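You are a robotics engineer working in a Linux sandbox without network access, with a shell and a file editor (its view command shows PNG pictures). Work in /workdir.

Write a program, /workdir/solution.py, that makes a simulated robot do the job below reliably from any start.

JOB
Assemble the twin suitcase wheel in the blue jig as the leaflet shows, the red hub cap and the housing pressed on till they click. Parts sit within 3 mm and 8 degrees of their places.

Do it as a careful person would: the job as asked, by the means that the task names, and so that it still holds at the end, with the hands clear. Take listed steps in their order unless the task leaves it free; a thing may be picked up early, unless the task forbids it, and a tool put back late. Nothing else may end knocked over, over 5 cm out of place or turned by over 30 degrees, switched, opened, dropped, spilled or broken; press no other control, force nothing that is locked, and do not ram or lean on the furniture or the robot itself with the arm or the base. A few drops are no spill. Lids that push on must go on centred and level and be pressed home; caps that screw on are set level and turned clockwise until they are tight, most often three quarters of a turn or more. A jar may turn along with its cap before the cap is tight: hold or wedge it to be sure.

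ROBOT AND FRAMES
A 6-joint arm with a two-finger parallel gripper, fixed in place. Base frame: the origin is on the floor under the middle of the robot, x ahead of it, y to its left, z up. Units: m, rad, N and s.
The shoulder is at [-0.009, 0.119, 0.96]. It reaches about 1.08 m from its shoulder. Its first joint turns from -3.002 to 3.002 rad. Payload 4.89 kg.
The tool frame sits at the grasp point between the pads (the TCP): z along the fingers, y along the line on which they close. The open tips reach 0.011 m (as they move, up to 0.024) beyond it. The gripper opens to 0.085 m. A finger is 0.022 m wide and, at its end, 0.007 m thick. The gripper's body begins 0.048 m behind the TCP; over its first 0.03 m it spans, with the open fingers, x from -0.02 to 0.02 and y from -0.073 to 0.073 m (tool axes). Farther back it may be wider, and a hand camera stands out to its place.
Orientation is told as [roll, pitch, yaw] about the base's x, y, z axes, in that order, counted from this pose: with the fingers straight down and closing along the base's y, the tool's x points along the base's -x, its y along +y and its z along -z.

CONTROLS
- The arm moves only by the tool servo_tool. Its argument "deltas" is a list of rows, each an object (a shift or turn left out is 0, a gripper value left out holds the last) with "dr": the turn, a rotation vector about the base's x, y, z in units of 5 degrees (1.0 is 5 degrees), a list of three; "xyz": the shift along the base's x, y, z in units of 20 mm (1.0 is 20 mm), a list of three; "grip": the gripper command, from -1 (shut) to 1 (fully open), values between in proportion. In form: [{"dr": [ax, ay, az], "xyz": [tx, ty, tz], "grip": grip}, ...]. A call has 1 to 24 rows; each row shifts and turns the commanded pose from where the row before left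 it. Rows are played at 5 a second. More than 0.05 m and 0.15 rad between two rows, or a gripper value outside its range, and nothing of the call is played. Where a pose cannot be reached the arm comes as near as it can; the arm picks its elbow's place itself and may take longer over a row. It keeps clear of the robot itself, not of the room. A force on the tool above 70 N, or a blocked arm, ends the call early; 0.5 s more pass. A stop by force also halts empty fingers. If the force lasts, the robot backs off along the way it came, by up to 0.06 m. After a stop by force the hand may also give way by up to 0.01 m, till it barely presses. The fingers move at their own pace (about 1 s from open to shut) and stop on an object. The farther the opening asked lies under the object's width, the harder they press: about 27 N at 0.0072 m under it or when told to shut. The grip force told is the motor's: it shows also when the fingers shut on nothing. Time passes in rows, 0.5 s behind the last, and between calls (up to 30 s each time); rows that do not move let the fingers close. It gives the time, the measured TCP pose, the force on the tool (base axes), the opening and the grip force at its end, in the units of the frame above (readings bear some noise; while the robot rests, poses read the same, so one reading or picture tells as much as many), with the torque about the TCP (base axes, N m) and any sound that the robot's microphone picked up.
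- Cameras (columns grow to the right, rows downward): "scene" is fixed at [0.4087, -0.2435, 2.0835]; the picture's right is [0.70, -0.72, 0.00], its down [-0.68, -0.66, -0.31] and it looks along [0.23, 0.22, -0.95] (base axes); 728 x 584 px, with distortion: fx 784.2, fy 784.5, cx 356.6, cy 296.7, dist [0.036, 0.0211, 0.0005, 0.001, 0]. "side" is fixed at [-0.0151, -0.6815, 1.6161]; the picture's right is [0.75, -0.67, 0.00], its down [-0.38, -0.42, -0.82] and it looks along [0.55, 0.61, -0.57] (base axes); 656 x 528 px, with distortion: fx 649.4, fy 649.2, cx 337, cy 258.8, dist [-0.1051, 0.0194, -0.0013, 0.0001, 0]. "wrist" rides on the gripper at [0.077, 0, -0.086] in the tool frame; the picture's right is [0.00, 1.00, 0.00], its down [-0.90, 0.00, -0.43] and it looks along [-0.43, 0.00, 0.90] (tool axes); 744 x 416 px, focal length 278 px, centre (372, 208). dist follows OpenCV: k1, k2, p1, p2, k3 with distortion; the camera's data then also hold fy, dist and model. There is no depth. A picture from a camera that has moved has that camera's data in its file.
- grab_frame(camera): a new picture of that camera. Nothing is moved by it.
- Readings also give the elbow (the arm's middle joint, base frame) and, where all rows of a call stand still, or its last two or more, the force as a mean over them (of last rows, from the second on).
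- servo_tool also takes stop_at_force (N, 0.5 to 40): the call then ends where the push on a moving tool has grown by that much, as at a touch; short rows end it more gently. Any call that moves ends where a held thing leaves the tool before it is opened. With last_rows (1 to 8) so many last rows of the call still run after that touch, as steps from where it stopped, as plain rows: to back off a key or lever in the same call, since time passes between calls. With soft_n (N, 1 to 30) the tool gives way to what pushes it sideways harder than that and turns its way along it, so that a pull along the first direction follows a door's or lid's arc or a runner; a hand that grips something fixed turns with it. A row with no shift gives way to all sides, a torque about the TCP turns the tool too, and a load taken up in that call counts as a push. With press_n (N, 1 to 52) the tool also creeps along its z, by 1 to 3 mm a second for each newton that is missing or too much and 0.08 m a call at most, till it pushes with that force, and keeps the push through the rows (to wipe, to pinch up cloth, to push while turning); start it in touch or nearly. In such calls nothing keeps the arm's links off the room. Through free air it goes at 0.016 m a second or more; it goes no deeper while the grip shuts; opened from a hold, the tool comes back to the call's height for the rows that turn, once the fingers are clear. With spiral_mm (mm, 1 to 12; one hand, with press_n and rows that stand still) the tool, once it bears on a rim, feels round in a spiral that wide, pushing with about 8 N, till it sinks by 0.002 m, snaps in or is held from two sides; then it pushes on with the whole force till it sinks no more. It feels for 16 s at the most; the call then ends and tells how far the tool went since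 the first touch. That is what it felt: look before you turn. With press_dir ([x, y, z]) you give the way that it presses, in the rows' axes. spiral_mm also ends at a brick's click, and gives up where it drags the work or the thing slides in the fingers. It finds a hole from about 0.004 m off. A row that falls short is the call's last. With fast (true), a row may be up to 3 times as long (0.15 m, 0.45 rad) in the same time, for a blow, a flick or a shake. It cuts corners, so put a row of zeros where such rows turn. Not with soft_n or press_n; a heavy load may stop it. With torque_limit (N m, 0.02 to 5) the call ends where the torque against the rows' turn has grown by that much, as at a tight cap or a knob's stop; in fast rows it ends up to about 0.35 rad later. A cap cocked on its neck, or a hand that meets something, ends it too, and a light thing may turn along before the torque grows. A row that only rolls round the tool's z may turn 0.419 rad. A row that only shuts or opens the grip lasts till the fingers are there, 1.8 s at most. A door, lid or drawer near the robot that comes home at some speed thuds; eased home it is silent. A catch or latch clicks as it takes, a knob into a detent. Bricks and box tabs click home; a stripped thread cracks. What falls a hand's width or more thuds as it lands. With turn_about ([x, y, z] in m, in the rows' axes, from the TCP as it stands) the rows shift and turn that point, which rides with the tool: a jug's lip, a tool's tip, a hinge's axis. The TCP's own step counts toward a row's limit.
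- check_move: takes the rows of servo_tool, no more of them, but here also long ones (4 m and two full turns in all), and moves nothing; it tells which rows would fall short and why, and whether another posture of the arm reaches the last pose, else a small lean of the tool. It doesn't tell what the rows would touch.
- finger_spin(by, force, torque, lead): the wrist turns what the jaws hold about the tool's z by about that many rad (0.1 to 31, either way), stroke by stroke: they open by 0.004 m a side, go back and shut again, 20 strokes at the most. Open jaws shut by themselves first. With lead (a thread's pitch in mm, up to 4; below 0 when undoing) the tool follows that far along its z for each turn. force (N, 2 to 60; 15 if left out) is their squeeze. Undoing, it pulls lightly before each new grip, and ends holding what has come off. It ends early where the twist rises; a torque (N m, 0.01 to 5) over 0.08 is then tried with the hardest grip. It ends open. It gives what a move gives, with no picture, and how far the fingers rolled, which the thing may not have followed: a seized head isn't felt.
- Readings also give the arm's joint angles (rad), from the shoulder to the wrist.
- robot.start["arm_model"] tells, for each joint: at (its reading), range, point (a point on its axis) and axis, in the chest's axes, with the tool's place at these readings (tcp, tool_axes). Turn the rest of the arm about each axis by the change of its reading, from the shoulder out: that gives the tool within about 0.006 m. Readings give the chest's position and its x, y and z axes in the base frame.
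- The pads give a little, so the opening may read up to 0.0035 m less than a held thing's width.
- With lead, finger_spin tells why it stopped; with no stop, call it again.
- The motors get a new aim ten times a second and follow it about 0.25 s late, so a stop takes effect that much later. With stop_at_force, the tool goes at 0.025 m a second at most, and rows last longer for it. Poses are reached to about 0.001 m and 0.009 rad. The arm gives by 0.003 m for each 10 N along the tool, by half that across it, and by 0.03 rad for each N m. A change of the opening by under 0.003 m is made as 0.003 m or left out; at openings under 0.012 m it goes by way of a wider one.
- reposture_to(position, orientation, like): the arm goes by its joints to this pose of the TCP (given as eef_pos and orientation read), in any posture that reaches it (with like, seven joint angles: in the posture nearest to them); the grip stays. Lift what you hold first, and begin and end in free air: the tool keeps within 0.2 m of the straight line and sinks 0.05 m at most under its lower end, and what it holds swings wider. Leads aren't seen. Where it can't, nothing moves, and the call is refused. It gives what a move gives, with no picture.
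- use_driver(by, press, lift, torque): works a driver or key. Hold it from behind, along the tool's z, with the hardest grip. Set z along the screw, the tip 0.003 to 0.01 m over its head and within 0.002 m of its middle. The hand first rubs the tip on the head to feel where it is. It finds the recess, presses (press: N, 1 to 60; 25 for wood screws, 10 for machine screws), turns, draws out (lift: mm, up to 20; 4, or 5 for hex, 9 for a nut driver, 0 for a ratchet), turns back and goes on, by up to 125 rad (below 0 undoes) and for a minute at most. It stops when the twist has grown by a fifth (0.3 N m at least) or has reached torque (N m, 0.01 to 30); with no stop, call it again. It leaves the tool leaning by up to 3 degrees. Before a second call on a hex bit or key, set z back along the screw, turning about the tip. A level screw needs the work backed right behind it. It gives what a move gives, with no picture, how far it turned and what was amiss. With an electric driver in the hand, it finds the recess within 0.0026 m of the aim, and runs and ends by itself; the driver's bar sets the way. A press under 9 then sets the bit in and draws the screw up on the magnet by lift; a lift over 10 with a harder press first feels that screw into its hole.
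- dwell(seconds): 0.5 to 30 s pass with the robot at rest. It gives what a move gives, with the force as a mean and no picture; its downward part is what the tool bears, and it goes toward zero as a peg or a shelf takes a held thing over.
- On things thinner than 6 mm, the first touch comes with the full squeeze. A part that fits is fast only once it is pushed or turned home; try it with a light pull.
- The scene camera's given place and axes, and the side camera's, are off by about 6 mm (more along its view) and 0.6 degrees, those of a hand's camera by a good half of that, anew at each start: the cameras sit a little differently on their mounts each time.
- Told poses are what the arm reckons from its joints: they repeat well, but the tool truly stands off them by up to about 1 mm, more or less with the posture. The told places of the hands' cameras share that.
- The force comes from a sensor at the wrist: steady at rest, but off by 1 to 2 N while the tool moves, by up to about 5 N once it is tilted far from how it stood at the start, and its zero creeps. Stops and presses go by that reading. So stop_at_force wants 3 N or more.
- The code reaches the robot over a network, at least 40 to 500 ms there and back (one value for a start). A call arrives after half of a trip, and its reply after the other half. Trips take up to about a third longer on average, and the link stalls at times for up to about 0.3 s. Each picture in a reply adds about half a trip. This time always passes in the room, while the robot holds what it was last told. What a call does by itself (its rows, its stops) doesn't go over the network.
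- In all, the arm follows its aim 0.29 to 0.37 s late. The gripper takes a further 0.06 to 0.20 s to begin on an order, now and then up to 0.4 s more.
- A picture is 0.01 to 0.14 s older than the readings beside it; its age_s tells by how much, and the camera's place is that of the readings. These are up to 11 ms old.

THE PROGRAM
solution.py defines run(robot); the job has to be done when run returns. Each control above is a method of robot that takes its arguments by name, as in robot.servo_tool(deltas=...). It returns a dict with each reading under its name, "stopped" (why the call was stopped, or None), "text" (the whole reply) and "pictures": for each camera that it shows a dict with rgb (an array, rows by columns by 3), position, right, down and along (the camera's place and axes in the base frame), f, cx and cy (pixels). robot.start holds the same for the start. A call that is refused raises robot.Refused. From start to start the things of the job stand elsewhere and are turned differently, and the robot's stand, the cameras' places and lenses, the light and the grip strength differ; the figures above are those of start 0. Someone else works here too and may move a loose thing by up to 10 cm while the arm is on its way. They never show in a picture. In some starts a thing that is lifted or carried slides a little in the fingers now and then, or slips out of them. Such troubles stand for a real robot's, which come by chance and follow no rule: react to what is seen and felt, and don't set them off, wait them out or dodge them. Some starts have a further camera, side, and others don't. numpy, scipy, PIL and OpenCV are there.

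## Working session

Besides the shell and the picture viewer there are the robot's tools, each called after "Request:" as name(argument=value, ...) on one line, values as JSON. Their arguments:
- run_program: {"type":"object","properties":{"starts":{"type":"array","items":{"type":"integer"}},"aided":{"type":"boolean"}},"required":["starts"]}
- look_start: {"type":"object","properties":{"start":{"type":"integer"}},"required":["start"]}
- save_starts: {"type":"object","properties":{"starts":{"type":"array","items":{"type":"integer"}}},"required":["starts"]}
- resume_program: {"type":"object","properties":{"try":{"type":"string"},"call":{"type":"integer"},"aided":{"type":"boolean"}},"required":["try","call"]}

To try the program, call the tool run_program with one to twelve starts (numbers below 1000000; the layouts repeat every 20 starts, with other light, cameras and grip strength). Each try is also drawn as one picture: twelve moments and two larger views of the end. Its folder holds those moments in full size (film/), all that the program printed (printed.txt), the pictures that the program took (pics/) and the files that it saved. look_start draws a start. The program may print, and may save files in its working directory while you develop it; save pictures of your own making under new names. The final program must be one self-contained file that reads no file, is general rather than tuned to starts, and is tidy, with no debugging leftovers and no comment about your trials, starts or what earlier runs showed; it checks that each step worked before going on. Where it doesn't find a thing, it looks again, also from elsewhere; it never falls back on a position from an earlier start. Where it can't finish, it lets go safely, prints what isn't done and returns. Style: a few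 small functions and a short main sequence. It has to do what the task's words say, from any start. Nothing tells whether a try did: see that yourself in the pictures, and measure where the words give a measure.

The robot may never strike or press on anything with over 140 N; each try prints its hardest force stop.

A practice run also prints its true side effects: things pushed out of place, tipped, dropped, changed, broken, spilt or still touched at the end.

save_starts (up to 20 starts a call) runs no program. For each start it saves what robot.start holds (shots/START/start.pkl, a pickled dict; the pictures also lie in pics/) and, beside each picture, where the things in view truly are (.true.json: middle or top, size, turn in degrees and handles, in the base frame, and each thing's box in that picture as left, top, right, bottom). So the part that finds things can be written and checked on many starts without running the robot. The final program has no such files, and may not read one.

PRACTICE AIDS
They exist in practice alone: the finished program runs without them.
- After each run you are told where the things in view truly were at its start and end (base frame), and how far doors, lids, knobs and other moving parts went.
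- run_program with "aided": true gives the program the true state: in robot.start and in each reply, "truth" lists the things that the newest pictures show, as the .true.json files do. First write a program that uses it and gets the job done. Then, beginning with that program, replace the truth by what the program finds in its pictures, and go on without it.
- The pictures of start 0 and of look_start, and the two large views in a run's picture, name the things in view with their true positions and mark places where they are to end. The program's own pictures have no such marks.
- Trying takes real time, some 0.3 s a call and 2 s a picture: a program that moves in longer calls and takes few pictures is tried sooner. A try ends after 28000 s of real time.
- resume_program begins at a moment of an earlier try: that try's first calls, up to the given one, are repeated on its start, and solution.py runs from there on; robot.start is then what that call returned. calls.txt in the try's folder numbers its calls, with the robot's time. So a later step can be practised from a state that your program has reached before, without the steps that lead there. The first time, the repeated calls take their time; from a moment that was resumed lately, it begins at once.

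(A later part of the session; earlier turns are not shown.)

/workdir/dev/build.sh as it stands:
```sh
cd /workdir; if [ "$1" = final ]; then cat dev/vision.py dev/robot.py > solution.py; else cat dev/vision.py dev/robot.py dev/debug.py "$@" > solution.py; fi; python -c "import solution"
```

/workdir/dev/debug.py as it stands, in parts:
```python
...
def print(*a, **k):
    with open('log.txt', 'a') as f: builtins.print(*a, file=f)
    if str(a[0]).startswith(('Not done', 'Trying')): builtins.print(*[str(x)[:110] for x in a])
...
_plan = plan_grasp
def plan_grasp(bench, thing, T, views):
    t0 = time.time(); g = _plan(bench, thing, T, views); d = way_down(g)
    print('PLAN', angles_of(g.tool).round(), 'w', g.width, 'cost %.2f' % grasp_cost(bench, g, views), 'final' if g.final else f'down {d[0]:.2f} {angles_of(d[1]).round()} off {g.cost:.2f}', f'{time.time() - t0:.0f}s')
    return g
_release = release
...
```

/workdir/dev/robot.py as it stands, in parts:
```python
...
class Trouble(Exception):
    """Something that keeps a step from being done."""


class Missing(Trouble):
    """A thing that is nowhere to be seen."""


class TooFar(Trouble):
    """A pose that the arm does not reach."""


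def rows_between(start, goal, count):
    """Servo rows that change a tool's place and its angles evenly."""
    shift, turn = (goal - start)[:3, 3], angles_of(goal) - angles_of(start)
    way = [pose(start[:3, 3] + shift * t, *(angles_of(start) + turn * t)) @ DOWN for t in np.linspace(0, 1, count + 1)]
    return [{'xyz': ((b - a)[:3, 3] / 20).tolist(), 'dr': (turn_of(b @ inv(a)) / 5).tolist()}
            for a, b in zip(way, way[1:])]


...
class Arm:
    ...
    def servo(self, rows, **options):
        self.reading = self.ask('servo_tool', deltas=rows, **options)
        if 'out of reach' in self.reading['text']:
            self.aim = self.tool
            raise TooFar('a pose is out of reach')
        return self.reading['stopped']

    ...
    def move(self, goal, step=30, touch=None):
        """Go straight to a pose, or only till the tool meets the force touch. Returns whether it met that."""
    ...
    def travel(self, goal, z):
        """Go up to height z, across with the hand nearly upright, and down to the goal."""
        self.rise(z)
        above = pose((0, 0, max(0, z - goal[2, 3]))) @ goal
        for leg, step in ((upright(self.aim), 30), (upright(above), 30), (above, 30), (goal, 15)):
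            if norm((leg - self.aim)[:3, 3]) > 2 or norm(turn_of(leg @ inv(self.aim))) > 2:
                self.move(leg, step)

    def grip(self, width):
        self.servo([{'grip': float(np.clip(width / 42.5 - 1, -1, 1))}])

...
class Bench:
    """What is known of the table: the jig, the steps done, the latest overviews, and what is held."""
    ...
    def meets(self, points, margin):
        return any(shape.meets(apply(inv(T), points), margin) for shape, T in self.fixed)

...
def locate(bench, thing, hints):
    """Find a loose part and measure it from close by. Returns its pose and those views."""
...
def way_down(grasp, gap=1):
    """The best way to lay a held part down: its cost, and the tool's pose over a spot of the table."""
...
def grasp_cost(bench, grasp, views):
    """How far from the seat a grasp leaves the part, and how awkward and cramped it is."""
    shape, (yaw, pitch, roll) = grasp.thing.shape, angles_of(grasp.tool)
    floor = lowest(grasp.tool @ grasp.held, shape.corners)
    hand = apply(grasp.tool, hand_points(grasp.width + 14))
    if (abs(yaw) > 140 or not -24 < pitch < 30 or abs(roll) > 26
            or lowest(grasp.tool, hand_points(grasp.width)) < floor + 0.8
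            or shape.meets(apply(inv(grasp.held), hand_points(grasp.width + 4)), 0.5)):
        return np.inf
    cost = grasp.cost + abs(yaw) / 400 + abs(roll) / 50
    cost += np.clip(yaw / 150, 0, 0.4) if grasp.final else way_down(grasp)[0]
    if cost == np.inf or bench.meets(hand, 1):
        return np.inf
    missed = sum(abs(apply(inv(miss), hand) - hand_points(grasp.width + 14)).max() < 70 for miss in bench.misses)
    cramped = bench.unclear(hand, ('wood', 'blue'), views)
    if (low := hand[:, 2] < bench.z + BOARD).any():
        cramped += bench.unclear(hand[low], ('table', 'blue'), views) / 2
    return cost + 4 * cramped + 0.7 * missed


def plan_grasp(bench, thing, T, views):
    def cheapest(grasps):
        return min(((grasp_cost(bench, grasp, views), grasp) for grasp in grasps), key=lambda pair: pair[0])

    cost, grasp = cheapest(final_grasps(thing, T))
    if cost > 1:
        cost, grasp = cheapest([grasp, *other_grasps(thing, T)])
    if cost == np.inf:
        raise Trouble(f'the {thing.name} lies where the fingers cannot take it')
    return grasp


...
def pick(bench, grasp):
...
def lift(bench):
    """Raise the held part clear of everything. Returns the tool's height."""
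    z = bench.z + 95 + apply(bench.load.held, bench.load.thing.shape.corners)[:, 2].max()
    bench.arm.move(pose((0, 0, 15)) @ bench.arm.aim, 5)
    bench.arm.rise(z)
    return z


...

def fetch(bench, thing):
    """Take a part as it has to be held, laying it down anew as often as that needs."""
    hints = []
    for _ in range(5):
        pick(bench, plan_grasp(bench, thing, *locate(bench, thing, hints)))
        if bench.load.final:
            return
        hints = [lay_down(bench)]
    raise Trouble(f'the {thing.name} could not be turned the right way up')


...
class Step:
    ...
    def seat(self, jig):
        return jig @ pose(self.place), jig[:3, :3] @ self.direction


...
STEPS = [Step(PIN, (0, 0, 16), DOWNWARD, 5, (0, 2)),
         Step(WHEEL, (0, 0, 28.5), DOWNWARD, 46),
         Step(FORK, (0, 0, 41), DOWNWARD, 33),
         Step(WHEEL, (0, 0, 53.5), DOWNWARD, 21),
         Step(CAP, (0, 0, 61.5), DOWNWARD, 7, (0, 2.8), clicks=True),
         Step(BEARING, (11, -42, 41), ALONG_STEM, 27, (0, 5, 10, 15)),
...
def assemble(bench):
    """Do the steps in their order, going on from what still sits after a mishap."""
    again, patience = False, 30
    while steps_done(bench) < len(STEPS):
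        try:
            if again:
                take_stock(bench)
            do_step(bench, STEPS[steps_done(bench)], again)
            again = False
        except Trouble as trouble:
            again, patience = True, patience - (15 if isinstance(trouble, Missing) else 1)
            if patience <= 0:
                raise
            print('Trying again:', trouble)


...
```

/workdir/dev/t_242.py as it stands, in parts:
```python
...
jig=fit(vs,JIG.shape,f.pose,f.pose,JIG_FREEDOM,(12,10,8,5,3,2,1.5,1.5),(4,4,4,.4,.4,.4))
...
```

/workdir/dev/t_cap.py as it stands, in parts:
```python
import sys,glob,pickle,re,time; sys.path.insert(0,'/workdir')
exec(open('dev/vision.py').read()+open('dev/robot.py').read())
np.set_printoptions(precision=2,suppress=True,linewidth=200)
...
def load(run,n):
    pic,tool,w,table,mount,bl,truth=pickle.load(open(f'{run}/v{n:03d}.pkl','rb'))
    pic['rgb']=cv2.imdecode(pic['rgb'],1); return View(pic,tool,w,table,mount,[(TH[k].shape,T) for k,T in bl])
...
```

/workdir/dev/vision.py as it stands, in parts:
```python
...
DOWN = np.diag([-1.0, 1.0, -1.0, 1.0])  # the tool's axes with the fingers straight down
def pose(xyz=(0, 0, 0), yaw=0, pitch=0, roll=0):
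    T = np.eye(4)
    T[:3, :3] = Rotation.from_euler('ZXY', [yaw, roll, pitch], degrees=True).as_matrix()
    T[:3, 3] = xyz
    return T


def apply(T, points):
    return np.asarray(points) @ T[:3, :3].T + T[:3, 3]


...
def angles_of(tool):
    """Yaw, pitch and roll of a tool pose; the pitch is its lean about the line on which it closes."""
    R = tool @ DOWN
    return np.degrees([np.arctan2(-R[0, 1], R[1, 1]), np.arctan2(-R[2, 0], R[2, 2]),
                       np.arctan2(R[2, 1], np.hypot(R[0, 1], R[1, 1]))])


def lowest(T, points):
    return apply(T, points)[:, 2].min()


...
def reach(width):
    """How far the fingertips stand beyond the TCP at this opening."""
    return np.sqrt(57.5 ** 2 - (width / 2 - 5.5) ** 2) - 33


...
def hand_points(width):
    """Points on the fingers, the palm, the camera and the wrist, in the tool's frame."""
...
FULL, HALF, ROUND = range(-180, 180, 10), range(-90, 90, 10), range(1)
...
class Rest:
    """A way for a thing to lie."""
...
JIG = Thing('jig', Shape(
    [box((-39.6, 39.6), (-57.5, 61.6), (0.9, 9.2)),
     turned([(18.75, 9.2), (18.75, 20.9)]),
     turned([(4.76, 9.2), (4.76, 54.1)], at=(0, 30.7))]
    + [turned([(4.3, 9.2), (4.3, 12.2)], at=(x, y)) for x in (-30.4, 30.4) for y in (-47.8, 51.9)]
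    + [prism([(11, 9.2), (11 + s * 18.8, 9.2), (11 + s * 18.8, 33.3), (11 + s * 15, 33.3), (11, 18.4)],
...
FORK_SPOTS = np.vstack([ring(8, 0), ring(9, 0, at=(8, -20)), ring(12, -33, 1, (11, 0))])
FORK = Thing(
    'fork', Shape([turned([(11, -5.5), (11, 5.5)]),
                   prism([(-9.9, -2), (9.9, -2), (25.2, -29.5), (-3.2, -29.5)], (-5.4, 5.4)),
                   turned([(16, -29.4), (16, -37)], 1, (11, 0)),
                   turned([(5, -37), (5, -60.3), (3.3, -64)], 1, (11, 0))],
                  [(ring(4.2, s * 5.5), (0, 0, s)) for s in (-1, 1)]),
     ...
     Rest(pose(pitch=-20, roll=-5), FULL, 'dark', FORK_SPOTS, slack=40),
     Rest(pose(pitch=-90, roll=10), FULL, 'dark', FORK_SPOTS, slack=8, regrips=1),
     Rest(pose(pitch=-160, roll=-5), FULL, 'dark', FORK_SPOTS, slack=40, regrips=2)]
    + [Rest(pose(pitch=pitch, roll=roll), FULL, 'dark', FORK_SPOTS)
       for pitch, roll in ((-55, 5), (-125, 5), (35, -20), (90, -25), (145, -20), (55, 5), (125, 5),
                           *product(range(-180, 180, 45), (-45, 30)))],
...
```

View /workdir/view/a.png

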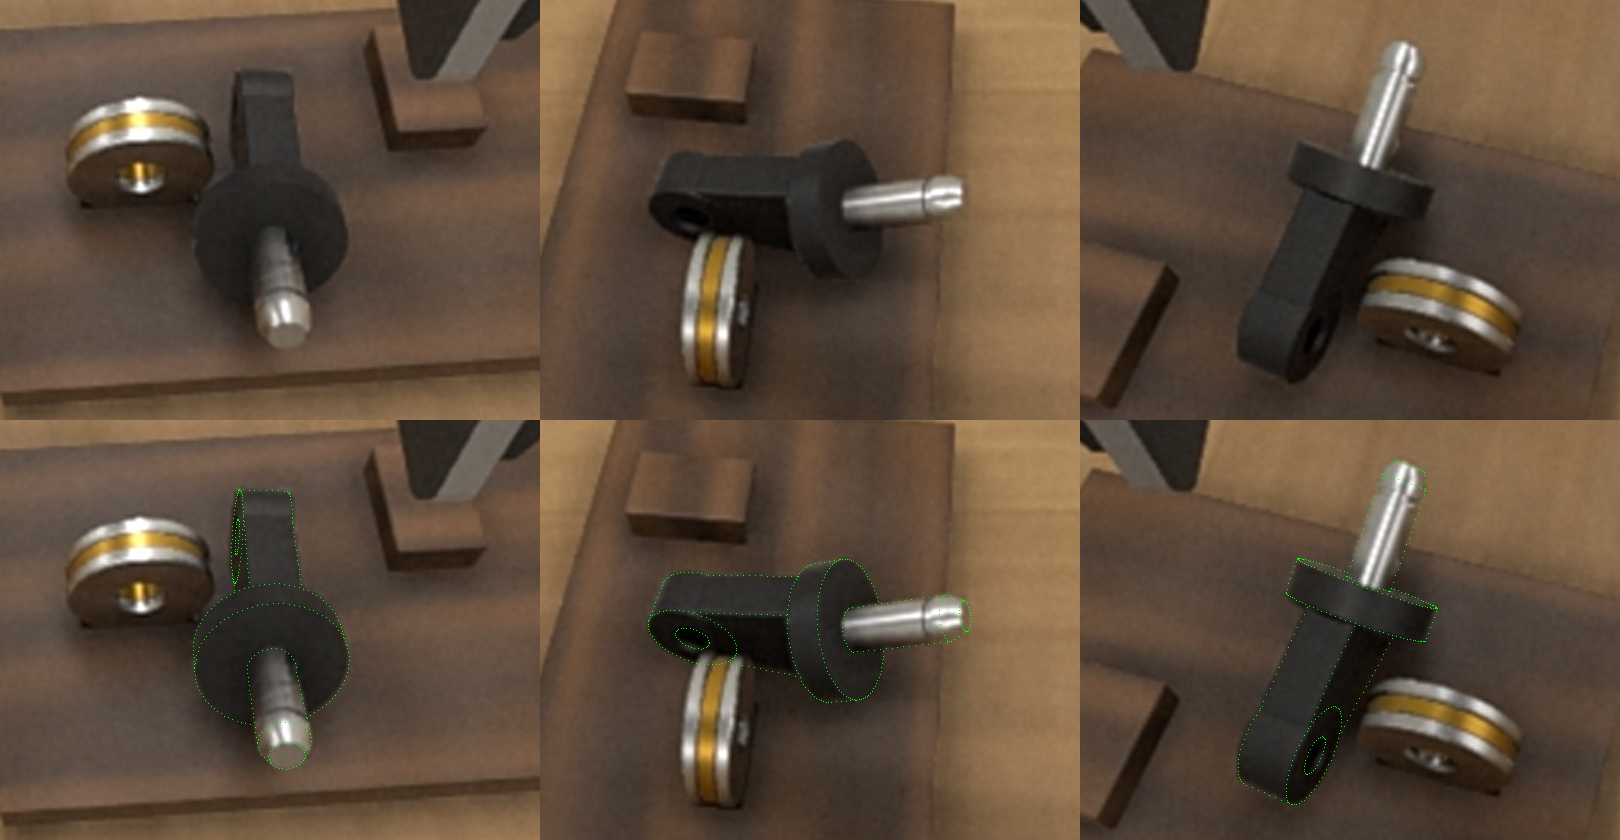

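```bash
cd /workdir && grep -l "cannot take" runs/*/printed.txt runs/*/log.txt 2>/dev/null; echo; cat runs/03[2-5]*/printed.txt | sed 's/row [0-9]*/row/' | cut -c1-70 | sort | uniq -c | sort -rn | head -30; timeout 500 python dev/t_plan.py
```

```text
runs/035_start242/printed.txt
runs/020_start116/log.txt

     27 Trying again: the fork lies where the fingers cannot take it
     27 Trying again: stopped in row: the held thing left the tool; the comman
     10 Done: all parts are on, and the hub cap and the housing clicked.
      8 Trying again: the axle pin has slid too far in the fingers
      6 Trying again: the housing has slid too far in the fingers
      4 Trying again: the wheel has moved or was missed
      4 Trying again: the hub cap has moved or was missed
      1 Trying again: the wheel was not found
      1 Trying again: the housing has moved or was missed
      1 Trying again: the fork would not go on
      1 Trying again: the fork has slid too far in the fingers
      1 Trying again: the axle pin would not go on
      1 Trying again: the axle pin was not found
      1 Trying again: the axle pin has moved or was missed
      1 Not done: the wheel was not found. Still to put on: wheel, fork, wheel
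      1 Not done: the fork lies where the fingers cannot take it. Still to put
      1 Not done: the axle pin was not found. Still to put on: axle pin, wheel
axle pin 0 fail 0/15
axle pin 1 fail 1/25
fork 0 fail 0/10
fork 1 fail 0/11
fork 2 fail 0/19
housing 0 fail 0/9
housing 1 fail 0/6
housing 2 fail 0/10
housing 3 fail 0/15
hub cap 0 fail 0/10
hub cap 1 fail 0/11
hub cap 2 fail 0/19
thrust bearing 0 fail 0/15
thrust bearing 1 fail 0/25
wheel 0 fail 0/40
43.97256255149841
```

```bash
cd /workdir && cat dev/exp_full.py; cat dev/sum.sh; cat dev/rec.sh
```

```text
_put_on = put_on; _dropped = set(); _rng = [None]
def put_on(bench, step):
    if id(step) in _dropped: return _put_on(bench, step)
    _dropped.add(id(step)); rng = _rng[0]; arm = bench.arm; seat, way = step.seat(bench.jig)
    w = bench.load.width + 6
    if rng.uniform() < 0.4:
        arm.rise(arm.aim[2, 3] + rng.uniform(20, 60)); u = np.array([0, 0, 0.7])
    else:
        z = lift(bench); goal = pose(-(step.depth + 6) * way) @ seat @ inv(bench.load.held); goal[2, 3] = z
        f = rng.uniform(0, 0.7); a0, a1 = angles_of(arm.aim), angles_of(goal); d = goal[:3, 3] - arm.aim[:3, 3]
        arm.move(pose(arm.aim[:3, 3] + f * d, *(a0 + f * (a1 - a0))) @ DOWN); u = d / norm(d) * rng.uniform(0.3, 1.2)
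    arm.servo([{'xyz': u.tolist(), 'grip': w / 42.5 - 1}] * 3); arm.aim = arm.tool
    arm.ask('dwell', seconds=1); print('DROP', step.thing.name, arm.tool[:3, 3])
    raise Trouble('test drop')
_run = run; _print = print
def print(*a, **k):
    if 'test drop' not in str(a): _print(*a, **k)
def run(robot):
    _rng[0] = np.random.default_rng(int(robot.start['pictures']['wrist']['rgb'].sum()) % 99973); _run(robot)
for d in "$@"; do echo "== $d: short $(grep "^short" $d/log.txt | tr '\n' ' ' | sed 's/short //g')| q $(grep "^MEAS" $d/log.txt | sed 's/.*none.*/none/; s/.* q=0\([0-9.]*\).*/\1/' | tr '\n' ' ')| on $(grep "FIT is_on" $d/log.txt | sed 's/.* q=0*\([0-9.]*\).*/\1/' | tr '\n' ' ')| snap $(grep 'snap' $d/log.txt | sed "s/ *do #[0-9]* \([a-z_]*\) {'[a-z_]*': \([^}]*\)}.*/\1:\2/" | tr '\n' ' ')| $(tail -5 $d/log.txt | grep -o '^Done\|^Not done')"; grep "^SLID\|^Trying\|left the tool\|thud\|Traceback\|out of reach\|blocked" $d/log.txt | sed 's/ F=.*w=/ w=/' | cut -c1-170; done
# condensed recovery log: one line for each drop
for d in "$@"; do echo "== $d"; grep "^MEAS\|^PLAN\|^Trying\|^DROP\|^short\|^Not done\|^Done\|^SLID\|Traceback" $d/log.txt | awk '/^DROP/{p=1; printf "\n%s:", $2} /^short/{if(p) printf " ON"; p=0} /^MEAS.*none/{printf " none"} /^MEAS/&&p&&!/none/{match($0,/q=[0-9.]*/); printf " %s:%s", $2, substr($0,RSTART+3,RLENGTH-3)} /^PLAN/&&p{printf "%s", ($0~/final/)?"F":"*"} /^Trying/{printf " <%s>", substr($0,15,45)} /^SLID/{printf " slid"} /^Not done|^Done|Traceback/{printf "\n%s\n", substr($0,1,100)}'; done
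```

```bash
cd /workdir && cat > dev/t_any.py <<'EOF'
"""how often the planner finds no grasp for parts lying on any face of their hull (or leaning), near the jig or not"""
import sys,time
exec(open(sys.argv[1]).read()+open(sys.argv[2]).read())
from multiprocessing import Pool
def one(a):
    k,seed=a; rng=np.random.default_rng(seed); th=STEPS[k].thing
    b=Bench(None); b.fixed=[(JIG.shape,b.jig)]+[(s.thing.shape,s.seat(b.jig)[0]) for s in STEPS[:k]]; b.unclear=lambda *a:0
    R=np.eye(4); R[:3,:3]=Rotation.random(random_state=seed).as_matrix()
    R=pose((0,0,-lowest(R,th.shape.corners)))@R
    near=seed%2; d=rng.uniform(0,2*np.pi); gap=rng.uniform(0,4)
    for r in range(20,200) if near else [200]:
        T=b.jig@pose((r*np.cos(d),r*np.sin(d),9.3*(seed%4==3)))@R
        if not b.meets(apply(T,th.shape.points),gap*(seed%4!=3)): break
    try: g=plan_grasp(b,th,T,[]); return th.name,seed%4 if near else 0,grasp_cost(b,g,[])
    except Trouble: return th.name,seed%4 if near else 0,np.inf
if __name__=='__main__':
    t0=time.time()
    with Pool(2) as p: res=p.map(one,[(k,s) for k in (0,3,2,4,5,6) for s in range(48)])
    for name in dict.fromkeys(r[0] for r in res):
        print(name,*[f"{w}: fail {sum(r[2]==np.inf for r in rs)}/{len(rs)} tumble {sum(5.5<r[2]<np.inf for r in rs)} |" for k,w in ((0,'free'),(1,'beside'),(3,'on plate')) for rs in [[r for r in res if r[:2]==(name,k)]]])
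    print(time.time()-t0)
EOF
timeout 280 python dev/t_any.py dev/vision.py dev/robot.py
python - <<'EOF'
s=open('dev/robot.py').read()
s=s.replace('''    cost += np.clip(yaw / 150, 0, 0.4) if grasp.final else way_down(grasp)[0]
    if cost == np.inf or bench.meets(hand, 1):
        return np.inf
''','''    toppling = 9 - (abs(pitch) + abs(roll)) / 15  # the last resort: take it aslant and set it down upright
    cost += np.clip(yaw / 150, 0, 0.4) if grasp.final else min(way_down(grasp)[0], toppling)
''').replace('''            or shape.meets(apply(inv(grasp.held), hand_points(grasp.width + 4)), 0.5)):
''','''            or shape.meets(apply(inv(grasp.held), hand_points(grasp.width + 4)), 0.5) or bench.meets(hand, 1)):
''')
open('dev/robot.py','w').write(s)
s=open('dev/vision.py').read()
s=s.replace('''     Rest(pose(pitch=-90, roll=10), FULL, 'dark', FORK_SPOTS, slack=8, regrips=1),
''','''     Rest(pose(pitch=35, roll=-20), FULL, 'dark', FORK_SPOTS, slack=25),
     Rest(pose(pitch=-90, roll=10), FULL, 'dark', FORK_SPOTS, slack=8, regrips=1),
''').replace("((-55, 5), (-125, 5), (35, -20), (90, -25),","((-55, 5), (-125, 5), (90, -25),")
open('dev/vision.py','w').write(s)
EOF
timeout 280 python dev/t_any.py dev/vision.py dev/robot.py
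```

```text
axle pin free: fail 0/24 tumble 0 | beside: fail 0/12 tumble 0 | on plate: fail 0/12 tumble 0 |
wheel free: fail 6/24 tumble 0 | beside: fail 1/12 tumble 0 | on plate: fail 6/12 tumble 0 |
fork free: fail 1/24 tumble 0 | beside: fail 0/12 tumble 0 | on plate: fail 0/12 tumble 0 |
hub cap free: fail 0/24 tumble 0 | beside: fail 0/12 tumble 0 | on plate: fail 4/12 tumble 0 |
thrust bearing free: fail 0/24 tumble 0 | beside: fail 0/12 tumble 0 | on plate: fail 5/12 tumble 0 |
housing free: fail 5/24 tumble 0 | beside: fail 1/12 tumble 0 | on plate: fail 2/12 tumble 0 |
63.74591064453125
axle pin free: fail 0/24 tumble 0 | beside: fail 0/12 tumble 0 | on plate: fail 0/12 tumble 0 |
wheel free: fail 0/24 tumble 6 | beside: fail 0/12 tumble 1 | on plate: fail 3/12 tumble 3 |
fork free: fail 0/24 tumble 0 | beside: fail 0/12 tumble 0 | on plate: fail 0/12 tumble 0 |
hub cap free: fail 0/24 tumble 0 | beside: fail 0/12 tumble 0 | on plate: fail 4/12 tumble 0 |
thrust bearing free: fail 0/24 tumble 0 | beside: fail 0/12 tumble 0 | on plate: fail 5/12 tumble 0 |
housing free: fail 5/24 tumble 0 | beside: fail 1/12 tumble 0 | on plate: fail 2/12 tumble 0 |
62.46957325935364
```

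```bash
cd /workdir && python - <<'EOF'
s=open('dev/robot.py').read()
s=s.replace('''def plan_grasp(bench, thing, T, views):
    def cheapest''','''def plan_grasp(bench, thing, T, views):
    """The best grasp of a part, or None if the fingers fit round it nowhere."""
    def cheapest''').replace('''    if cost == np.inf:
        raise Trouble(f'the {thing.name} lies where the fingers cannot take it')
    return grasp
''','''    return grasp if cost < np.inf else None
''')
s=s.replace('''def fetch(bench, thing):
''','''def drag_clear(bench, thing, T):
    """Put the shut fingers lightly on top of a part and draw it the way that is most open."""
    arm, part = bench.arm, apply(pose((0, 0, 1)) @ T, thing.shape.points)
    top = part[part[:, 2] > part[:, 2].max() - 2].mean(0)
    tools = [pose(top + (x, y, reach(0)), yaw) @ DOWN for x, y, yaw in product((0, -5, 5), (0, -5, 5), (0, -45, -90, 45))]
    ways = [pose(yaw=heading)[:3, 0] for heading in range(0, 360, 20)]

    def room(tool, way):
        hand = apply(tool, hand_points(0))
        return next((d for d in range(0, 40, 4) if bench.meets(hand + d * way, 1) or bench.meets(part + d * way, -2)), 40)

    tool, way = max(product(tools, sorted(ways, key=lambda way: way @ (bench.jig[:3, 3] - top))), key=lambda pair: room(*pair))
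    if length := room(tool, way):
        arm.grip(0)
        arm.travel(pose((0, 0, 10)) @ tool, bench.z + 105)
        arm.move(pose((0, 0, -6)) @ tool, 2, touch=3)
        arm.servo([{}] * 4 + rows_between(arm.aim, pose(length * way) @ arm.aim, 16), press_n=4, stop_at_force=15)
        arm.aim = arm.tool


def fetch(bench, thing):
''').replace('''        pick(bench, plan_grasp(bench, thing, *locate(bench, thing, hints)))
        if bench.load.final:
''','''        T, views = locate(bench, thing, hints)
        if not (grasp := plan_grasp(bench, thing, T, views)):
            drag_clear(bench, thing, T)
            raise Stuck(f'the {thing.name} lies where the fingers cannot take it')
        pick(bench, grasp)
        if grasp.final:
''')
s=s.replace('''    """Something that keeps a step from being done."""


class Missing(Trouble):
    """A thing that is nowhere to be seen."""
''','''    """Something that keeps a step from being done."""
    weight = 1                  # how much patience it uses up


class Missing(Trouble):
    """A thing that is nowhere to be seen."""
    weight = 15


class Stuck(Trouble):
    """A part that lies where the fingers don't fit round it."""
    weight = 4
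''').replace("patience - (15 if isinstance(trouble, Missing) else 1)","patience - trouble.weight")
open('dev/robot.py','w').write(s)
s=open('dev/debug.py').read()
s=s.replace("t0 = time.time(); g = _plan(bench, thing, T, views); d = way_down(g)","t0 = time.time(); g = _plan(bench, thing, T, views)\n    if not g: print('PLAN none'); return g\n    d = way_down(g)")
s=s.replace("{angles_of(d[1]).round()} off","{None if d[1] is None else angles_of(d[1]).round()} off")
open('dev/debug.py','w').write(s)
EOF
cat > dev/exp_wedge.py <<'EOF'

# each of some parts is first dropped from low onto the jig's plate, against the stack; the first plan after it is refused
_put_on = put_on; _dropped = set(); _rng = [None]; _refuse = [False]
def put_on(bench, step):
    if id(step) in _dropped or step is STEPS[0] or step is STEPS[1]: return _put_on(bench, step)
    _dropped.add(id(step)); rng = _rng[0]; arm = bench.arm; load = bench.load; z = lift(bench)
    for _ in range(3000):
        a, r = rng.uniform(0, 2 * np.pi), rng.uniform(25, 48)
        goal = bench.jig @ pose((r * np.cos(a), r * np.sin(a), 0), rng.uniform(-100, 60)) @ DOWN
        goal[2, 3] += bench.z + rng.uniform(12, 40) - lowest(goal @ load.held, load.thing.shape.corners)
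        pts = np.vstack([apply(goal @ load.held, load.thing.shape.points), apply(goal, hand_points(load.width + 12))])
        if not any(bench.meets(pts + (0, 0, h), 1) for h in range(0, 60, 5)): break
    arm.travel(goal, z); arm.grip(load.width + 8); bench.load = None; print('DROP', step.thing.name, (goal - bench.jig)[:3, 3]); _refuse[0] = True
    raise Trouble('test drop')
_plan2 = plan_grasp
def plan_grasp(bench, thing, T, views):
    g = _plan2(bench, thing, T, views)
    if _refuse[0]: _refuse[0] = False; return None
    return g
Stuck.weight = 1
_run = run; _print = print
def print(*a, **k):
    if 'test drop' not in str(a): _print(*a, **k)
def run(robot):
    _rng[0] = np.random.default_rng(int(robot.start['pictures']['wrist']['rgb'].sum()) % 99973); _run(robot)
EOF
sh dev/build.sh dev/exp_wedge.py; python dev/t_242.py | head -1; cat >> dev/t_242.py <<'EOF'
    g=plan_grasp(b,FORK,T,vs); d=way_down(g); print('plan',angles_of(g.tool),grasp_cost(b,g,vs),d[0],angles_of(d[1]),'comes to',angles_of(d[1]@g.held@DOWN))
EOF
python dev/t_242.py | tail -1
```

```text
[776.4 -92.1 769.2] [-12.9  89.5 -28. ] low 11.727957926706495 hub [782.4 -65.6 763.8] collar [774.9 -99.1 769.6] tip [ 768.8 -125.8  784.2]
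plan [-117.7  -10.   -25.8] 2.3200826339973593 1.1413949671003487 [-0.  -0.4 15. ] comes to [ 84.1  43.9 -21.1]
```

Request:
run_program(starts=[245,241], aided=true)

```text
start 245: the program ran to its end; ended at 3003 s after 1459 calls; force stops 0; side effects: none; picture: runs/036_start245/film.png
truly, at the start (base frame, m): axle pin middle [0.691, 0.291, 0.766], turned -128.0 degrees; suitcase wheel middle [0.565, 0.298, 0.746], turned -19.0 degrees; suitcase wheel middle [0.837, 0.225, 0.746], turned 158.0 degrees; wheel fork middle [0.765, -0.037, 0.768], turned 11.0 degrees; thrust bearing middle [0.684, -0.047, 0.763], turned 11.0 degrees; hub cap middle [0.772, 0.052, 0.746], turned 160.0 degrees; wheel housing middle [0.556, 0.098, 0.76], turned 28.0 degrees; fork rest middle [0.724, -0.04, 0.751], turned -79.0 degrees
truly, at the end (base frame, m): axle pin middle [0.72, 0.16, 0.782], turned 141.0 degrees; suitcase wheel middle [0.719, 0.16, 0.769], turned -112.0 degrees; suitcase wheel middle [0.719, 0.16, 0.794], turned -109.0 degrees; wheel fork middle [0.728, 0.133, 0.781], turned 0.0 degrees; thrust bearing middle [0.731, 0.106, 0.781], turned -180.0 degrees; hub cap middle [0.719, 0.16, 0.807], turned 135.0 degrees; wheel housing middle [0.663, 0.183, 0.765], turned 80.0 degrees; fork rest middle [0.724, -0.04, 0.751], turned -79.0 degrees; leaflet middle [1.034, 0.222, 0.873], turned -82.0 degrees; roll of webbing middle [0.59, 0.605, 0.75], turned -90.0 degrees; packet of rings middle [0.715, 0.6, 0.75], turned 4.0 degrees
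truly, parts that move: white card box inner wall turns from 90 (shut) to 0 (open) degrees: -0 at the start, -0 to -0 on the way, -0 at the end; white card box wall top turns from 90 (shut) to 0 (open) degrees: -0 at the start, -0 to -0 on the way, -0 at the end; white card box front wall turns from 90 (shut) to 0 (open) degrees: -0 at the start, -0 to -0 on the way, -0 at the end; white card box left front ear turns from 90 (shut) to 0 (open) degrees: -0 at the start, -0 to -0 on the way, -0 at the end; white card box right front ear turns from 90 (shut) to 0 (open) degrees: -0 at the start, -0 to -0 on the way, -0 at the end; stapler arm turns from 0 (shut) to 9 (open) degrees: -0 at the start, -0 to -0 on the way, -0 at the end
Trying again: the fork lies where the fingers cannot take it
Trying again: the fork has moved or was missed
Trying again: the fork could not be turned the right way up
Trying again: the fork could not be turned the right way up
Trying again: the wheel lies where the fingers cannot take it
Trying again: the hub cap lies where the fingers cannot take it
Trying again: the thrust bearing lies where the fingers cannot take it
Trying again: the housing lies where the fingers cannot take it
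Trying again: the housing was not found
Not done: the housing was not found. Still to put on: housing

start 241: the program ran to its end; ended at 2561 s after 1207 calls; force stops 0; side effects: none; picture: runs/036_start241/film.png
truly, at the start (base frame, m): axle pin middle [0.596, 0.167, 0.766], turned 38.0 degrees; suitcase wheel middle [0.719, 0.127, 0.746], turned 6.0 degrees; suitcase wheel middle [0.569, 0.089, 0.746], turned 79.0 degrees; wheel fork middle [0.797, -0.203, 0.768], turned 7.0 degrees; thrust bearing middle [0.715, -0.209, 0.763], turned 7.0 degrees; hub cap middle [0.625, 0.006, 0.746], turned 117.0 degrees; wheel housing middle [0.598, -0.073, 0.76], turned -20.0 degrees
truly, at the end (base frame, m): axle pin middle [0.72, 0.01, 0.782], turned -54.0 degrees; suitcase wheel middle [0.72, 0.01, 0.769], turned -53.0 degrees; suitcase wheel middle [0.72, 0.01, 0.794], turned -19.0 degrees; wheel fork middle [0.728, -0.016, 0.781], turned 0.0 degrees; thrust bearing middle [0.731, -0.032, 0.781], turned 1.0 degrees; hub cap middle [0.72, 0.01, 0.807], turned 2.0 degrees; wheel housing middle [0.731, -0.053, 0.781], turned 0.0 degrees; fork rest middle [0.755, -0.204, 0.751], turned -83.0 degrees; leaflet middle [1.038, 0.07, 0.873], turned -97.0 degrees
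truly, parts that move: white card box inner wall turns from 90 (shut) to 0 (open) degrees: -0 at the start, -0 to -0 on the way, -0 at the end; stapler arm turns from 0 (shut) to 9 (open) degrees: -0 at the start, -0 to -0 on the way, -0 at the end; white card box wall top turns from 90 (shut) to 0 (open) degrees: -0 at the start, -0 to -0 on the way, -0 at the end; white card box right front ear turns from 90 (shut) to 0 (open) degrees: -0 at the start, -0 to -0 on the way, -0 at the end; white card box front wall turns from 90 (shut) to 0 (open) degrees: -0 at the start, -0 to -0 on the way, -0 at the end
Trying again: stopped in row 8: the held thing left the tool; the commanded pose is now the measured one
Trying again: the fork lies where the fingers cannot take it
Trying again: the fork has moved or was missed
Trying again: the fork has moved or was missed
Trying again: the fork has moved or was missed
Trying again: the fork has moved or was missed
Trying again: the wheel lies where the fingers cannot take it
Trying again: the hub cap lies where the fingers cannot take it
Trying again: stopped in row 13: the held thing left the tool; the commanded pose is now the measured one
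Trying again: the housing lies where the fingers cannot take it
Trying again: the housing has slid too far in the fingers
```

```bash
cd /workdir; for r in runs/036_start245 runs/036_start241; do echo "=== $r"; grep "^MEAS\|^PLAN\|^Trying\|^DROP\|^short\|^Not done\|^Done\|drag_clear {\|FIT find_jig" $r/log.txt | sed 's/ a=\[[^]]*\] F=/ F=/; s/stop_at_force/saf/' | cut -c1-175 | awk '/^DROP/{p=1} p||/find_jig/' | head -75; done
```

```text
=== runs/036_start245
FIT find_jig v10 jig q=0.85 moved=[7.6 4.6 0.4][ 0.1  0.  -0.3] c=[720.1 160.1 740.4] ypr=[-0.  0.  0.] 
DROP fork [-42.6  -1.3  66.7]
MEAS v43 fork none near [554.8 143.4 759.4] best q=0.41
MEAS v46 fork q=0.66 c=[553.9 142.  756.7] ypr=[-134.   92.  -28.] err=[0.9 0.  0.7] tilt=63 low=0.0 25s
PLAN [-30.  15. -24.] w 32 cost 6.99 down inf None off 0.02 1s
  do #194 drag_clear {'grip': 0} t=399.1 p=[516.   95.2 845.9] F=[0.6, -0.2, -0.9] w=0.0 
  do #197 drag_clear {'saf': 3} t=405.9 p=[534.4 160.7 792.6] F=[0.5, 0.1, 0.2] w=0.0 
  do #198 drag_clear {'press_n': 4, 'saf': 15} t=410.7 p=[494.8 161.3 764.1] F=[0.8, 0.0, 0.3] w=0.0 
Trying again: the fork lies where the fingers cannot take it
MEAS v61 fork q=0.68 c=[574.  132.  756.7] ypr=[-138.   91.  -28.] err=[-0.  -0.   0.7] tilt=63 low=0.0 26s
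PLAN [-34. -20. -26.] w 32 cost 7.02 down inf None off 0.18 1s
Trying again: the fork has moved or was missed
MEAS v77 fork q=0.69 c=[573.9 132.  756.7] ypr=[-138.   90.  -28.] err=[-0.1 -0.   0.7] tilt=63 low=0.0 24s
PLAN [-49. -20.   0.] w 32 cost 8.26 down inf None off 0.15 0s
MEAS v80 fork q=0.76 c=[639.9 256.5 756.5] ypr=[-131.   91.  -27.] err=[ 0.9 -0.5  0.5] tilt=63 low=0.0 18s
PLAN [-27. -20. -26.] w 32 cost 6.77 down inf None off 0.17 1s
MEAS v84 fork q=0.81 c=[632.  261.9 756.6] ypr=[-140.   91.  -28.] err=[ 0.  -0.1  0.6] tilt=63 low=0.0 14s
PLAN [-35. -20. -26.] w 32 cost 6.77 down inf None off 0.15 1s
MEAS v88 fork q=0.79 c=[635.7 283.9 756.9] ypr=[-144.   92.  -28.] err=[ 0.7 -0.1  0.9] tilt=63 low=0.0 20s
PLAN [-40. -20. -24.] w 32 cost 6.81 down inf None off 0.10 1s
MEAS v92 fork q=0.76 c=[634.8 303.7 756.6] ypr=[-139.   91.  -27.] err=[ 0.8 -0.3  0.6] tilt=63 low=0.0 14s
PLAN [-34. -20. -26.] w 32 cost 6.84 down inf None off 0.18 1s
Trying again: the fork could not be turned the right way up
MEAS v108 fork q=0.82 c=[641.8 307.9 756.6] ypr=[-144.   91.  -28.] err=[ 0.8 -0.1  0.6] tilt=63 low=0.0 13s
PLAN [-40. -20. -25.] w 32 cost 6.88 down inf None off 0.08 1s
MEAS v112 fork q=0.83 c=[688.2 379.5 756.7] ypr=[-143.   91.  -28.] err=[ 0.2 -0.5  0.7] tilt=63 low=0.0 13s
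PLAN [-38. -20. -25.] w 32 cost 6.99 down inf None off 0.15 1s
MEAS v116 fork q=0.82 c=[684.8 384.1 756.7] ypr=[-143.   91.  -28.] err=[-0.2  0.1  0.7] tilt=63 low=0.0 14s
PLAN [-39. -20. -25.] w 32 cost 6.99 down inf None off 0.08 1s
MEAS v120 fork q=0.78 c=[687.5 380.9 756.6] ypr=[-138.   90.  -28.] err=[ 0.5 -0.1  0.6] tilt=63 low=0.0 13s
PLAN [-33. -20. -26.] w 32 cost 7.03 down inf None off 0.17 1s
MEAS v124 fork q=0.77 c=[684.6 381.  756.6] ypr=[-140.   90.  -28.] err=[0.6 0.  0.6] tilt=63 low=0.0 13s
PLAN [130. -20.  -0.] w 32 cost 8.06 down inf None off 0.00 0s
Trying again: the fork could not be turned the right way up
MEAS v140 fork q=0.79 c=[681.7 366.6 756.5] ypr=[180.  90. -27.] err=[-0.3 -0.4  0.5] tilt=63 low=0.0 13s
PLAN [ 75.  -0. -26.] w 32 cost 1.91 down 1.17 [-0.  9. 15.] off 0.00 1s
MEAS v144 fork q=0.74 c=[740.4 350.3 755.1] ypr=[ 26. -20.  -5.] err=[-0.6  0.3  0.1] tilt=86 low=0.0 15s
PLAN [-62.  -5.  20.] w 32 cost 0.73 final 0s
short 0.4
MEAS v151 wheel q=0.95 c=[837.3 225.2 746.6] ypr=[-0. -0.  0.] err=[0.3 0.2 0.6] tilt=0 low=0.2 9s
PLAN [-15.  -0.   0.] w 49.5 cost 0.29 final 0s
DROP wheel [36.1 12.8 61.2]
MEAS v163 wheel q=0.94 c=[823.3 158.1 746.6] ypr=[ 0. -0.  0.] err=[0.3 0.1 0.6] tilt=180 low=0.1 9s
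PLAN [ 0. -0.  0.] w 49.5 cost 0.18 final 0s
  do #745 drag_clear {'grip': 0} t=1645.5 p=[785.4 158.5 845.6] F=[0.6, -0.5, -0.1] w=0.0 
  do #748 drag_clear {'saf': 3} t=1652.1 p=[823.3 158.5 776.9] F=[0.6, 0.2, 0.7] w=0.0 ['stopped in row 8: FS']
  do #749 drag_clear {'press_n': 4, 'saf': 15} t=1656.8 p=[862.5 158.  776.9] F=[-2.6, -0.7, 4.2] w=0.0 
Trying again: the wheel lies where the fingers cannot take it
MEAS v174 wheel q=0.96 c=[858.5 157.8 747. ] ypr=[ 0. -0.  0.] err=[-0.5 -0.2  1. ] tilt=180 low=0.5 10s
PLAN [ 0. -0.  0.] w 49.5 cost 0.36 final 0s
short -0.1
MEAS v181 hub cap q=0.98 c=[771.8  52.2 746.3] ypr=[0. 0. 0.] err=[-0.2  0.2  0.3] tilt=0 low=0.4 6s
PLAN [0. 0. 0.] w 21.5 cost 0.18 final 0s
DROP hub cap [ 42.2 -22.1  45.8]
MEAS v197 hub cap q=0.60 c=[766.7 149.6 751.2] ypr=[-75.   3. -90.] err=[-2.3 -0.4  0.2] tilt=84 low=-0.0 4s
PLAN [12. 15.  0.] w 21.5 cost 3.03 down 2.55 [-0. 15.  0.] off 0.18 0s
  do #880 drag_clear {'grip': 0} t=1878.7 p=[727.7 151.1 846.2] F=[0.4, -0.7, -0.3] w=0.0 
  do #883 drag_clear {'saf': 3} t=1885.6 p=[767.6 149.5 785.7] F=[0.4, -0.1, 1.1] w=0.0 ['stopped in row 9: FS']
  do #884 drag_clear {'press_n': 4, 'saf': 15} t=1890.3 p=[804.7 135.4 778.3] F=[0.2, -0.5, -0.3] w=0.0 
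Trying again: the hub cap lies where the fingers cannot take it
MEAS v208 hub cap q=0.95 c=[785.7 146.6 745.7] ypr=[ 180. -180.   -0.] err=[-0.3 -0.4 -0.3] tilt=180 low=0.0 4s
PLAN [ -0. -20.   0.] w 21.5 cost 3.34 down 2.73 [-0. 70. -0.] off 0.57 1s
MEAS v212 hub cap q=0.84 c=[627.  264.  751.6] ypr=[ 0.  0. 85.] err=[-0.   0.   0.6] tilt=85 low=0.0 5s
PLAN [ 90. -10.   0.] w 21.5 cost 1.78 down 1.32 [-0. 70.  0.] off 0.20 1s
MEAS v216 hub cap q=1.00 c=[629.5 261.6 746.4] ypr=[0. 0. 0.] err=[-0.5 -0.4  0.4] tilt=0 low=0.4 4s
PLAN [0. 0. 0.] w 21.5 cost 0.14 final 0s
short 1.3
MEAS v224 thrust bearing q=0.84 c=[684.  -47.5 762.7] ypr=[11. -0.  0.] err=[ 0.  -0.5 -0.3] tilt=90 low=5.8 8s
PLAN [-79.   0.   0.] w 33 cost 0.38 final 0s
DROP thrust bearing [-13.   35.   73.9]
MEAS v240 thrust bearing none near [943.5 183.5 759.2] best q=0.40
MEAS v243 thrust bearing q=0.78 c=[703.1 196.7 767.2] ypr=[58. -0. -1.] err=[ 0.1 -0.3  0.2] tilt=90 low=10.3 8s
PLAN [-32.  -0.   0.] w 33 cost 1.30 down 1.00 [-0.  1. -0.] off 0.07 0s
  do #1095 drag_clear {'grip': 0} t=2260.6 p=[663.6 196.4 845.2] F=[0.3, 0.2, -0.6] w=0.0 
  do #1098 drag_clear {'saf': 3} t=2267.1 p=[702.9 196.5 807.1] F=[0.4, 0.0, 0.3] w=0.0 ['stopped in row 9: FS']
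=== runs/036_start241
FIT find_jig v10 jig q=0.84 moved=[-1.7  4.   0.3][-0.   0.   0.3] c=[720.4  10.  740.3] ypr=[ 0.  0. -0.] 
DROP fork [-29.3 -19.4  65.7]
MEAS v51 fork q=0.71 c=[654.6 -35.7 755.1] ypr=[ 74.  -6. -11.] err=[-0.4  0.3  0.1] tilt=78 low=0.0 20s
PLAN [-15.   0.   6.] w 32 cost 1.73 down 1.10 [-0.  6. 15.] off 0.32 1s
  do #215 drag_clear {'grip': 0} t=420.8 p=[607.  -41.2 845.5] F=[-0.5, 0.0, 0.2] w=0.0 
  do #218 drag_clear {'saf': 3} t=427.8 p=[659.5 -33.3 796.3] F=[-0.3, 0.5, 0.5] w=0.0 ['stopped in row 9: FS']
  do #219 drag_clear {'press_n': 4, 'saf': 15} t=432.7 p=[629.2 -58.7 793.2] F=[-0.2, 0.6, 0.2] w=0.0 
Trying again: the fork lies where the fingers cannot take it
MEAS v66 fork q=0.63 c=[625.7 -44.1 755.9] ypr=[ 76. -62.   8.] err=[ 0.7 -0.1  0.9] tilt=98 low=0.0 27s
PLAN [-15.   0.   2.] w 32 cost 1.83 down 1.46 [ -0. -14. -15.] off 0.07 0s
Trying again: the fork has moved or was missed
MEAS v82 fork q=0.64 c=[625.3 -44.3 755.3] ypr=[ 76. -56.   9.] err=[ 0.3 -0.3  0.3] tilt=98 low=0.0 24s
PLAN [76. 15.  9.] w 7.6 cost 1.99 down 1.17 [-0. 51. -5.] off 0.17 1s
Trying again: the fork has moved or was missed
MEAS v97 fork q=0.66 c=[625.5 -44.6 755.3] ypr=[ 76. -56.   8.] err=[ 0.5 -0.6  0.3] tilt=98 low=0.0 23s
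PLAN [ 76. -20.   8.] w 7.6 cost 1.99 down 1.05 [-0. 16. -5.] off 0.23 1s
Trying again: the fork has moved or was missed
MEAS v112 fork q=0.61 c=[625.5 -44.4 755.5] ypr=[ 76. -59.   8.] err=[ 0.5 -0.4  0.5] tilt=98 low=0.0 24s
PLAN [-14. -20.  -1.] w 32 cost 1.97 down 1.54 [ -0. -22. -15.] off 0.23 0s
Trying again: the fork has moved or was missed
MEAS v127 fork q=0.65 c=[625.5 -44.3 755.3] ypr=[ 76. -58.   9.] err=[ 0.5 -0.3  0.3] tilt=98 low=0.0 21s
PLAN [-14.  15.  -2.] w 32 cost 2.14 down 1.41 [  0.  -0. -15.] off 0.47 0s
MEAS v130 fork q=0.71 c=[647.7 127.3 754.8] ypr=[129. -31.   0.] err=[ 0.7  0.3 -0.2] tilt=90 low=0.0 14s
PLAN [39. -0.  1.] w 32 cost 1.21 down 1.02 [  0.  -5. -10.] off 0.00 0s
MEAS v134 fork q=0.68 c=[650.1 131.5 755. ] ypr=[131. -20.  -5.] err=[ 0.1 -0.5 -0. ] tilt=86 low=0.0 14s
PLAN [43. -5. 20.] w 32 cost 0.83 final 0s
short 0.2
MEAS v141 wheel q=0.96 c=[569.5  89.1 746.9] ypr=[ 0. -0.  0.] err=[0.5 0.1 0.9] tilt=0 low=0.6 9s
PLAN [ 0. -0.  0.] w 49.5 cost 0.00 final 0s
DROP wheel [-38.    3.9  62.1]
MEAS v153 wheel q=0.94 c=[664.8  18.4 753.1] ypr=[-90.  -0.  15.] err=[-0.2  0.4  0.1] tilt=15 low=1.5 10s
PLAN [-0. -0. -0.] w 49.5 cost 1.34 down 1.05 [-0. 15.  0.] off 0.18 1s
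  do #613 drag_clear {'grip': 0} t=1399.2 p=[624.6  17.5 846.4] F=[0.3, 0.2, -0.2] w=0.0 
  do #616 drag_clear {'saf': 3} t=1406.5 p=[683.1  18.6 788.1] F=[-0.4, -0.1, 0.3] w=0.0 ['stopped in row 9: FS']
  do #617 drag_clear {'press_n': 4, 'saf': 15} t=1411.4 p=[647.3  32.6 776.5] F=[2.9, -0.9, 3.4] w=0.0 
Trying again: the wheel lies where the fingers cannot take it
MEAS v164 wheel q=0.91 c=[646.6  25.5 747.1] ypr=[-0. -0. -0.] err=[-0.4  0.5  1.1] tilt=0 low=0.8 9s
PLAN [-0. -0. -0.] w 49.5 cost 1.07 final 1s
short 0.4
MEAS v171 hub cap q=0.99 c=[617.4   5.  746.5] ypr=[ 0. -0. -0.] err=[ 0.4 -0.   0.5] tilt=0 low=0.7 4s
PLAN [-30.  -0.  -0.] w 21.5 cost 0.08 final 0s
DROP hub cap [38.6 26.4 53.1]
MEAS v183 hub cap q=0.96 c=[759.4  36.3 756.7] ypr=[ 0.  2. -1.] err=[0.4 0.3 0.7] tilt=0 low=10.5 5s
PLAN [ 0.  2. -1.] w 21.5 cost 0.21 final 0s
  do #734 drag_clear {'grip': 0} t=1630.2 p=[723.4  33.  845.7] F=[0.3, -0.2, 0.2] w=0.0 
  do #737 drag_clear {'saf': 3} t=1637.4 p=[758.6  36.4 784.8] F=[0.1, 0.0, 0.2] w=0.0 ['stopped in row 8: FS']
  do #738 drag_clear {'press_n': 4, 'saf': 15} t=1642.3 p=[788.6  61.9 781.6] F=[0.0, -0.6, 0.4] w=0.0 
Trying again: the hub cap lies where the fingers cannot take it
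MEAS v194 hub cap q=0.77 c=[780.6  46.8 751.8] ypr=[93.  3. 81.] err=[0.6 0.8 0.8] tilt=84 low=0.0 4s
PLAN [  6. -10.  -0.] w 21.5 cost 3.12 down 2.50 [ 0. -1.  0.] off 0.15 0s
MEAS v198 hub cap q=0.87 c=[752.4 141.  751.6] ypr=[21.  1. 84.] err=[ 0.4 -0.   0.6] tilt=84 low=0.0 4s
PLAN [112. -10.   0.] w 21.5 cost 1.88 down 1.29 [-0. 70.  0.] off 0.20 1s
MEAS v202 hub cap q=0.99 c=[754.1 210.4 746.3] ypr=[ 0. -0. -0.] err=[0.1 0.4 0.3] tilt=0 low=0.4 5s
PLAN [ 0. -0. -0.] w 21.5 cost 0.04 final 0s
short 1.3
MEAS v210 thrust bearing q=0.83 c=[ 715.7 -208.8  762.8] ypr=[ 7. -0.  0.] err=[ 0.7  0.2 -0.2] tilt=90 low=5.9 8s
PLAN [-83.   0.   0.] w 33 cost 0.42 final 0s
Trying again: stopped in row 13: the held thing left the tool; the commanded pose is now the measured one
MEAS v226 thrust bearing q=0.79 c=[ 774.6 -102.8  745.9] ypr=[ 48.  48. -90.] err=[0.6 0.2 0.9] tilt=180 low=0.6 9s
PLAN [ 60. -20.   0.] w 33 cost 1.85 down 1.23 [-0. 70.  0.] off 0.40 3s
MEAS v230 thrust bearing q=0.82 c=[751.9 183.3 757.7] ypr=[0. 0. 0.] err=[-0.1  0.3  0.7] tilt=90 low=0.9 5s
PLAN [-90.   0.  -0.] w 33 cost 0.33 final 0s
short -0.5
MEAS v237 housing q=0.85 c=[598.  -75.2 760.3] ypr=[-20.  -0.   0.] err=[ 0.  -0.2  0.3] tilt=90 low=0.0 11s
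PLAN [-110.    0.    0.] w 45 cost 0.45 final 0s
DROP housing [-29.8  32.6  60.4]
MEAS v249 housing q=0.75 c=[691.8  40.6 771.8] ypr=[55. -2. -0.] err=[ 0.8 -0.4 -0.2] tilt=91 low=10.4 13s
PLAN [-35.  -0.   2.] w 45 cost 0.35 final 0s
  do #1049 drag_clear {'grip': 0} t=2241.6 p=[658.7  39.2 845.8] F=[0.1, 0.1, -0.4] w=0.0 
  do #1052 drag_clear {'saf': 3} t=2248.5 p=[703.4  43.7 815.4] F=[0.0, 0.3, 0.6] w=0.0 ['stopped in row 9: FS']
  do #1053 drag_clear {'press_n': 4, 'saf': 15} t=2253.4 p=[683.5  78.9 815.7] F=[0.1, 0.0, 0.0] w=0.0 
Trying again: the housing lies where the fingers cannot take it
MEAS v264 housing q=0.78 c=[668.   62.7 767.3] ypr=[ 57. -11. -18.] err=[ 1.  -0.3  0.3] tilt=72 low=0.6 12s
PLAN [-29. -20.  10.] w 45 cost 1.32 down 1.01 [-0. -2.  0.] off 0.00 2s
MEAS v268 housing q=0.88 c=[625.7 154.7 760.3] ypr=[131.  -0.   0.] err=[0.7 0.7 0.3] tilt=90 low=0.0 10s
```

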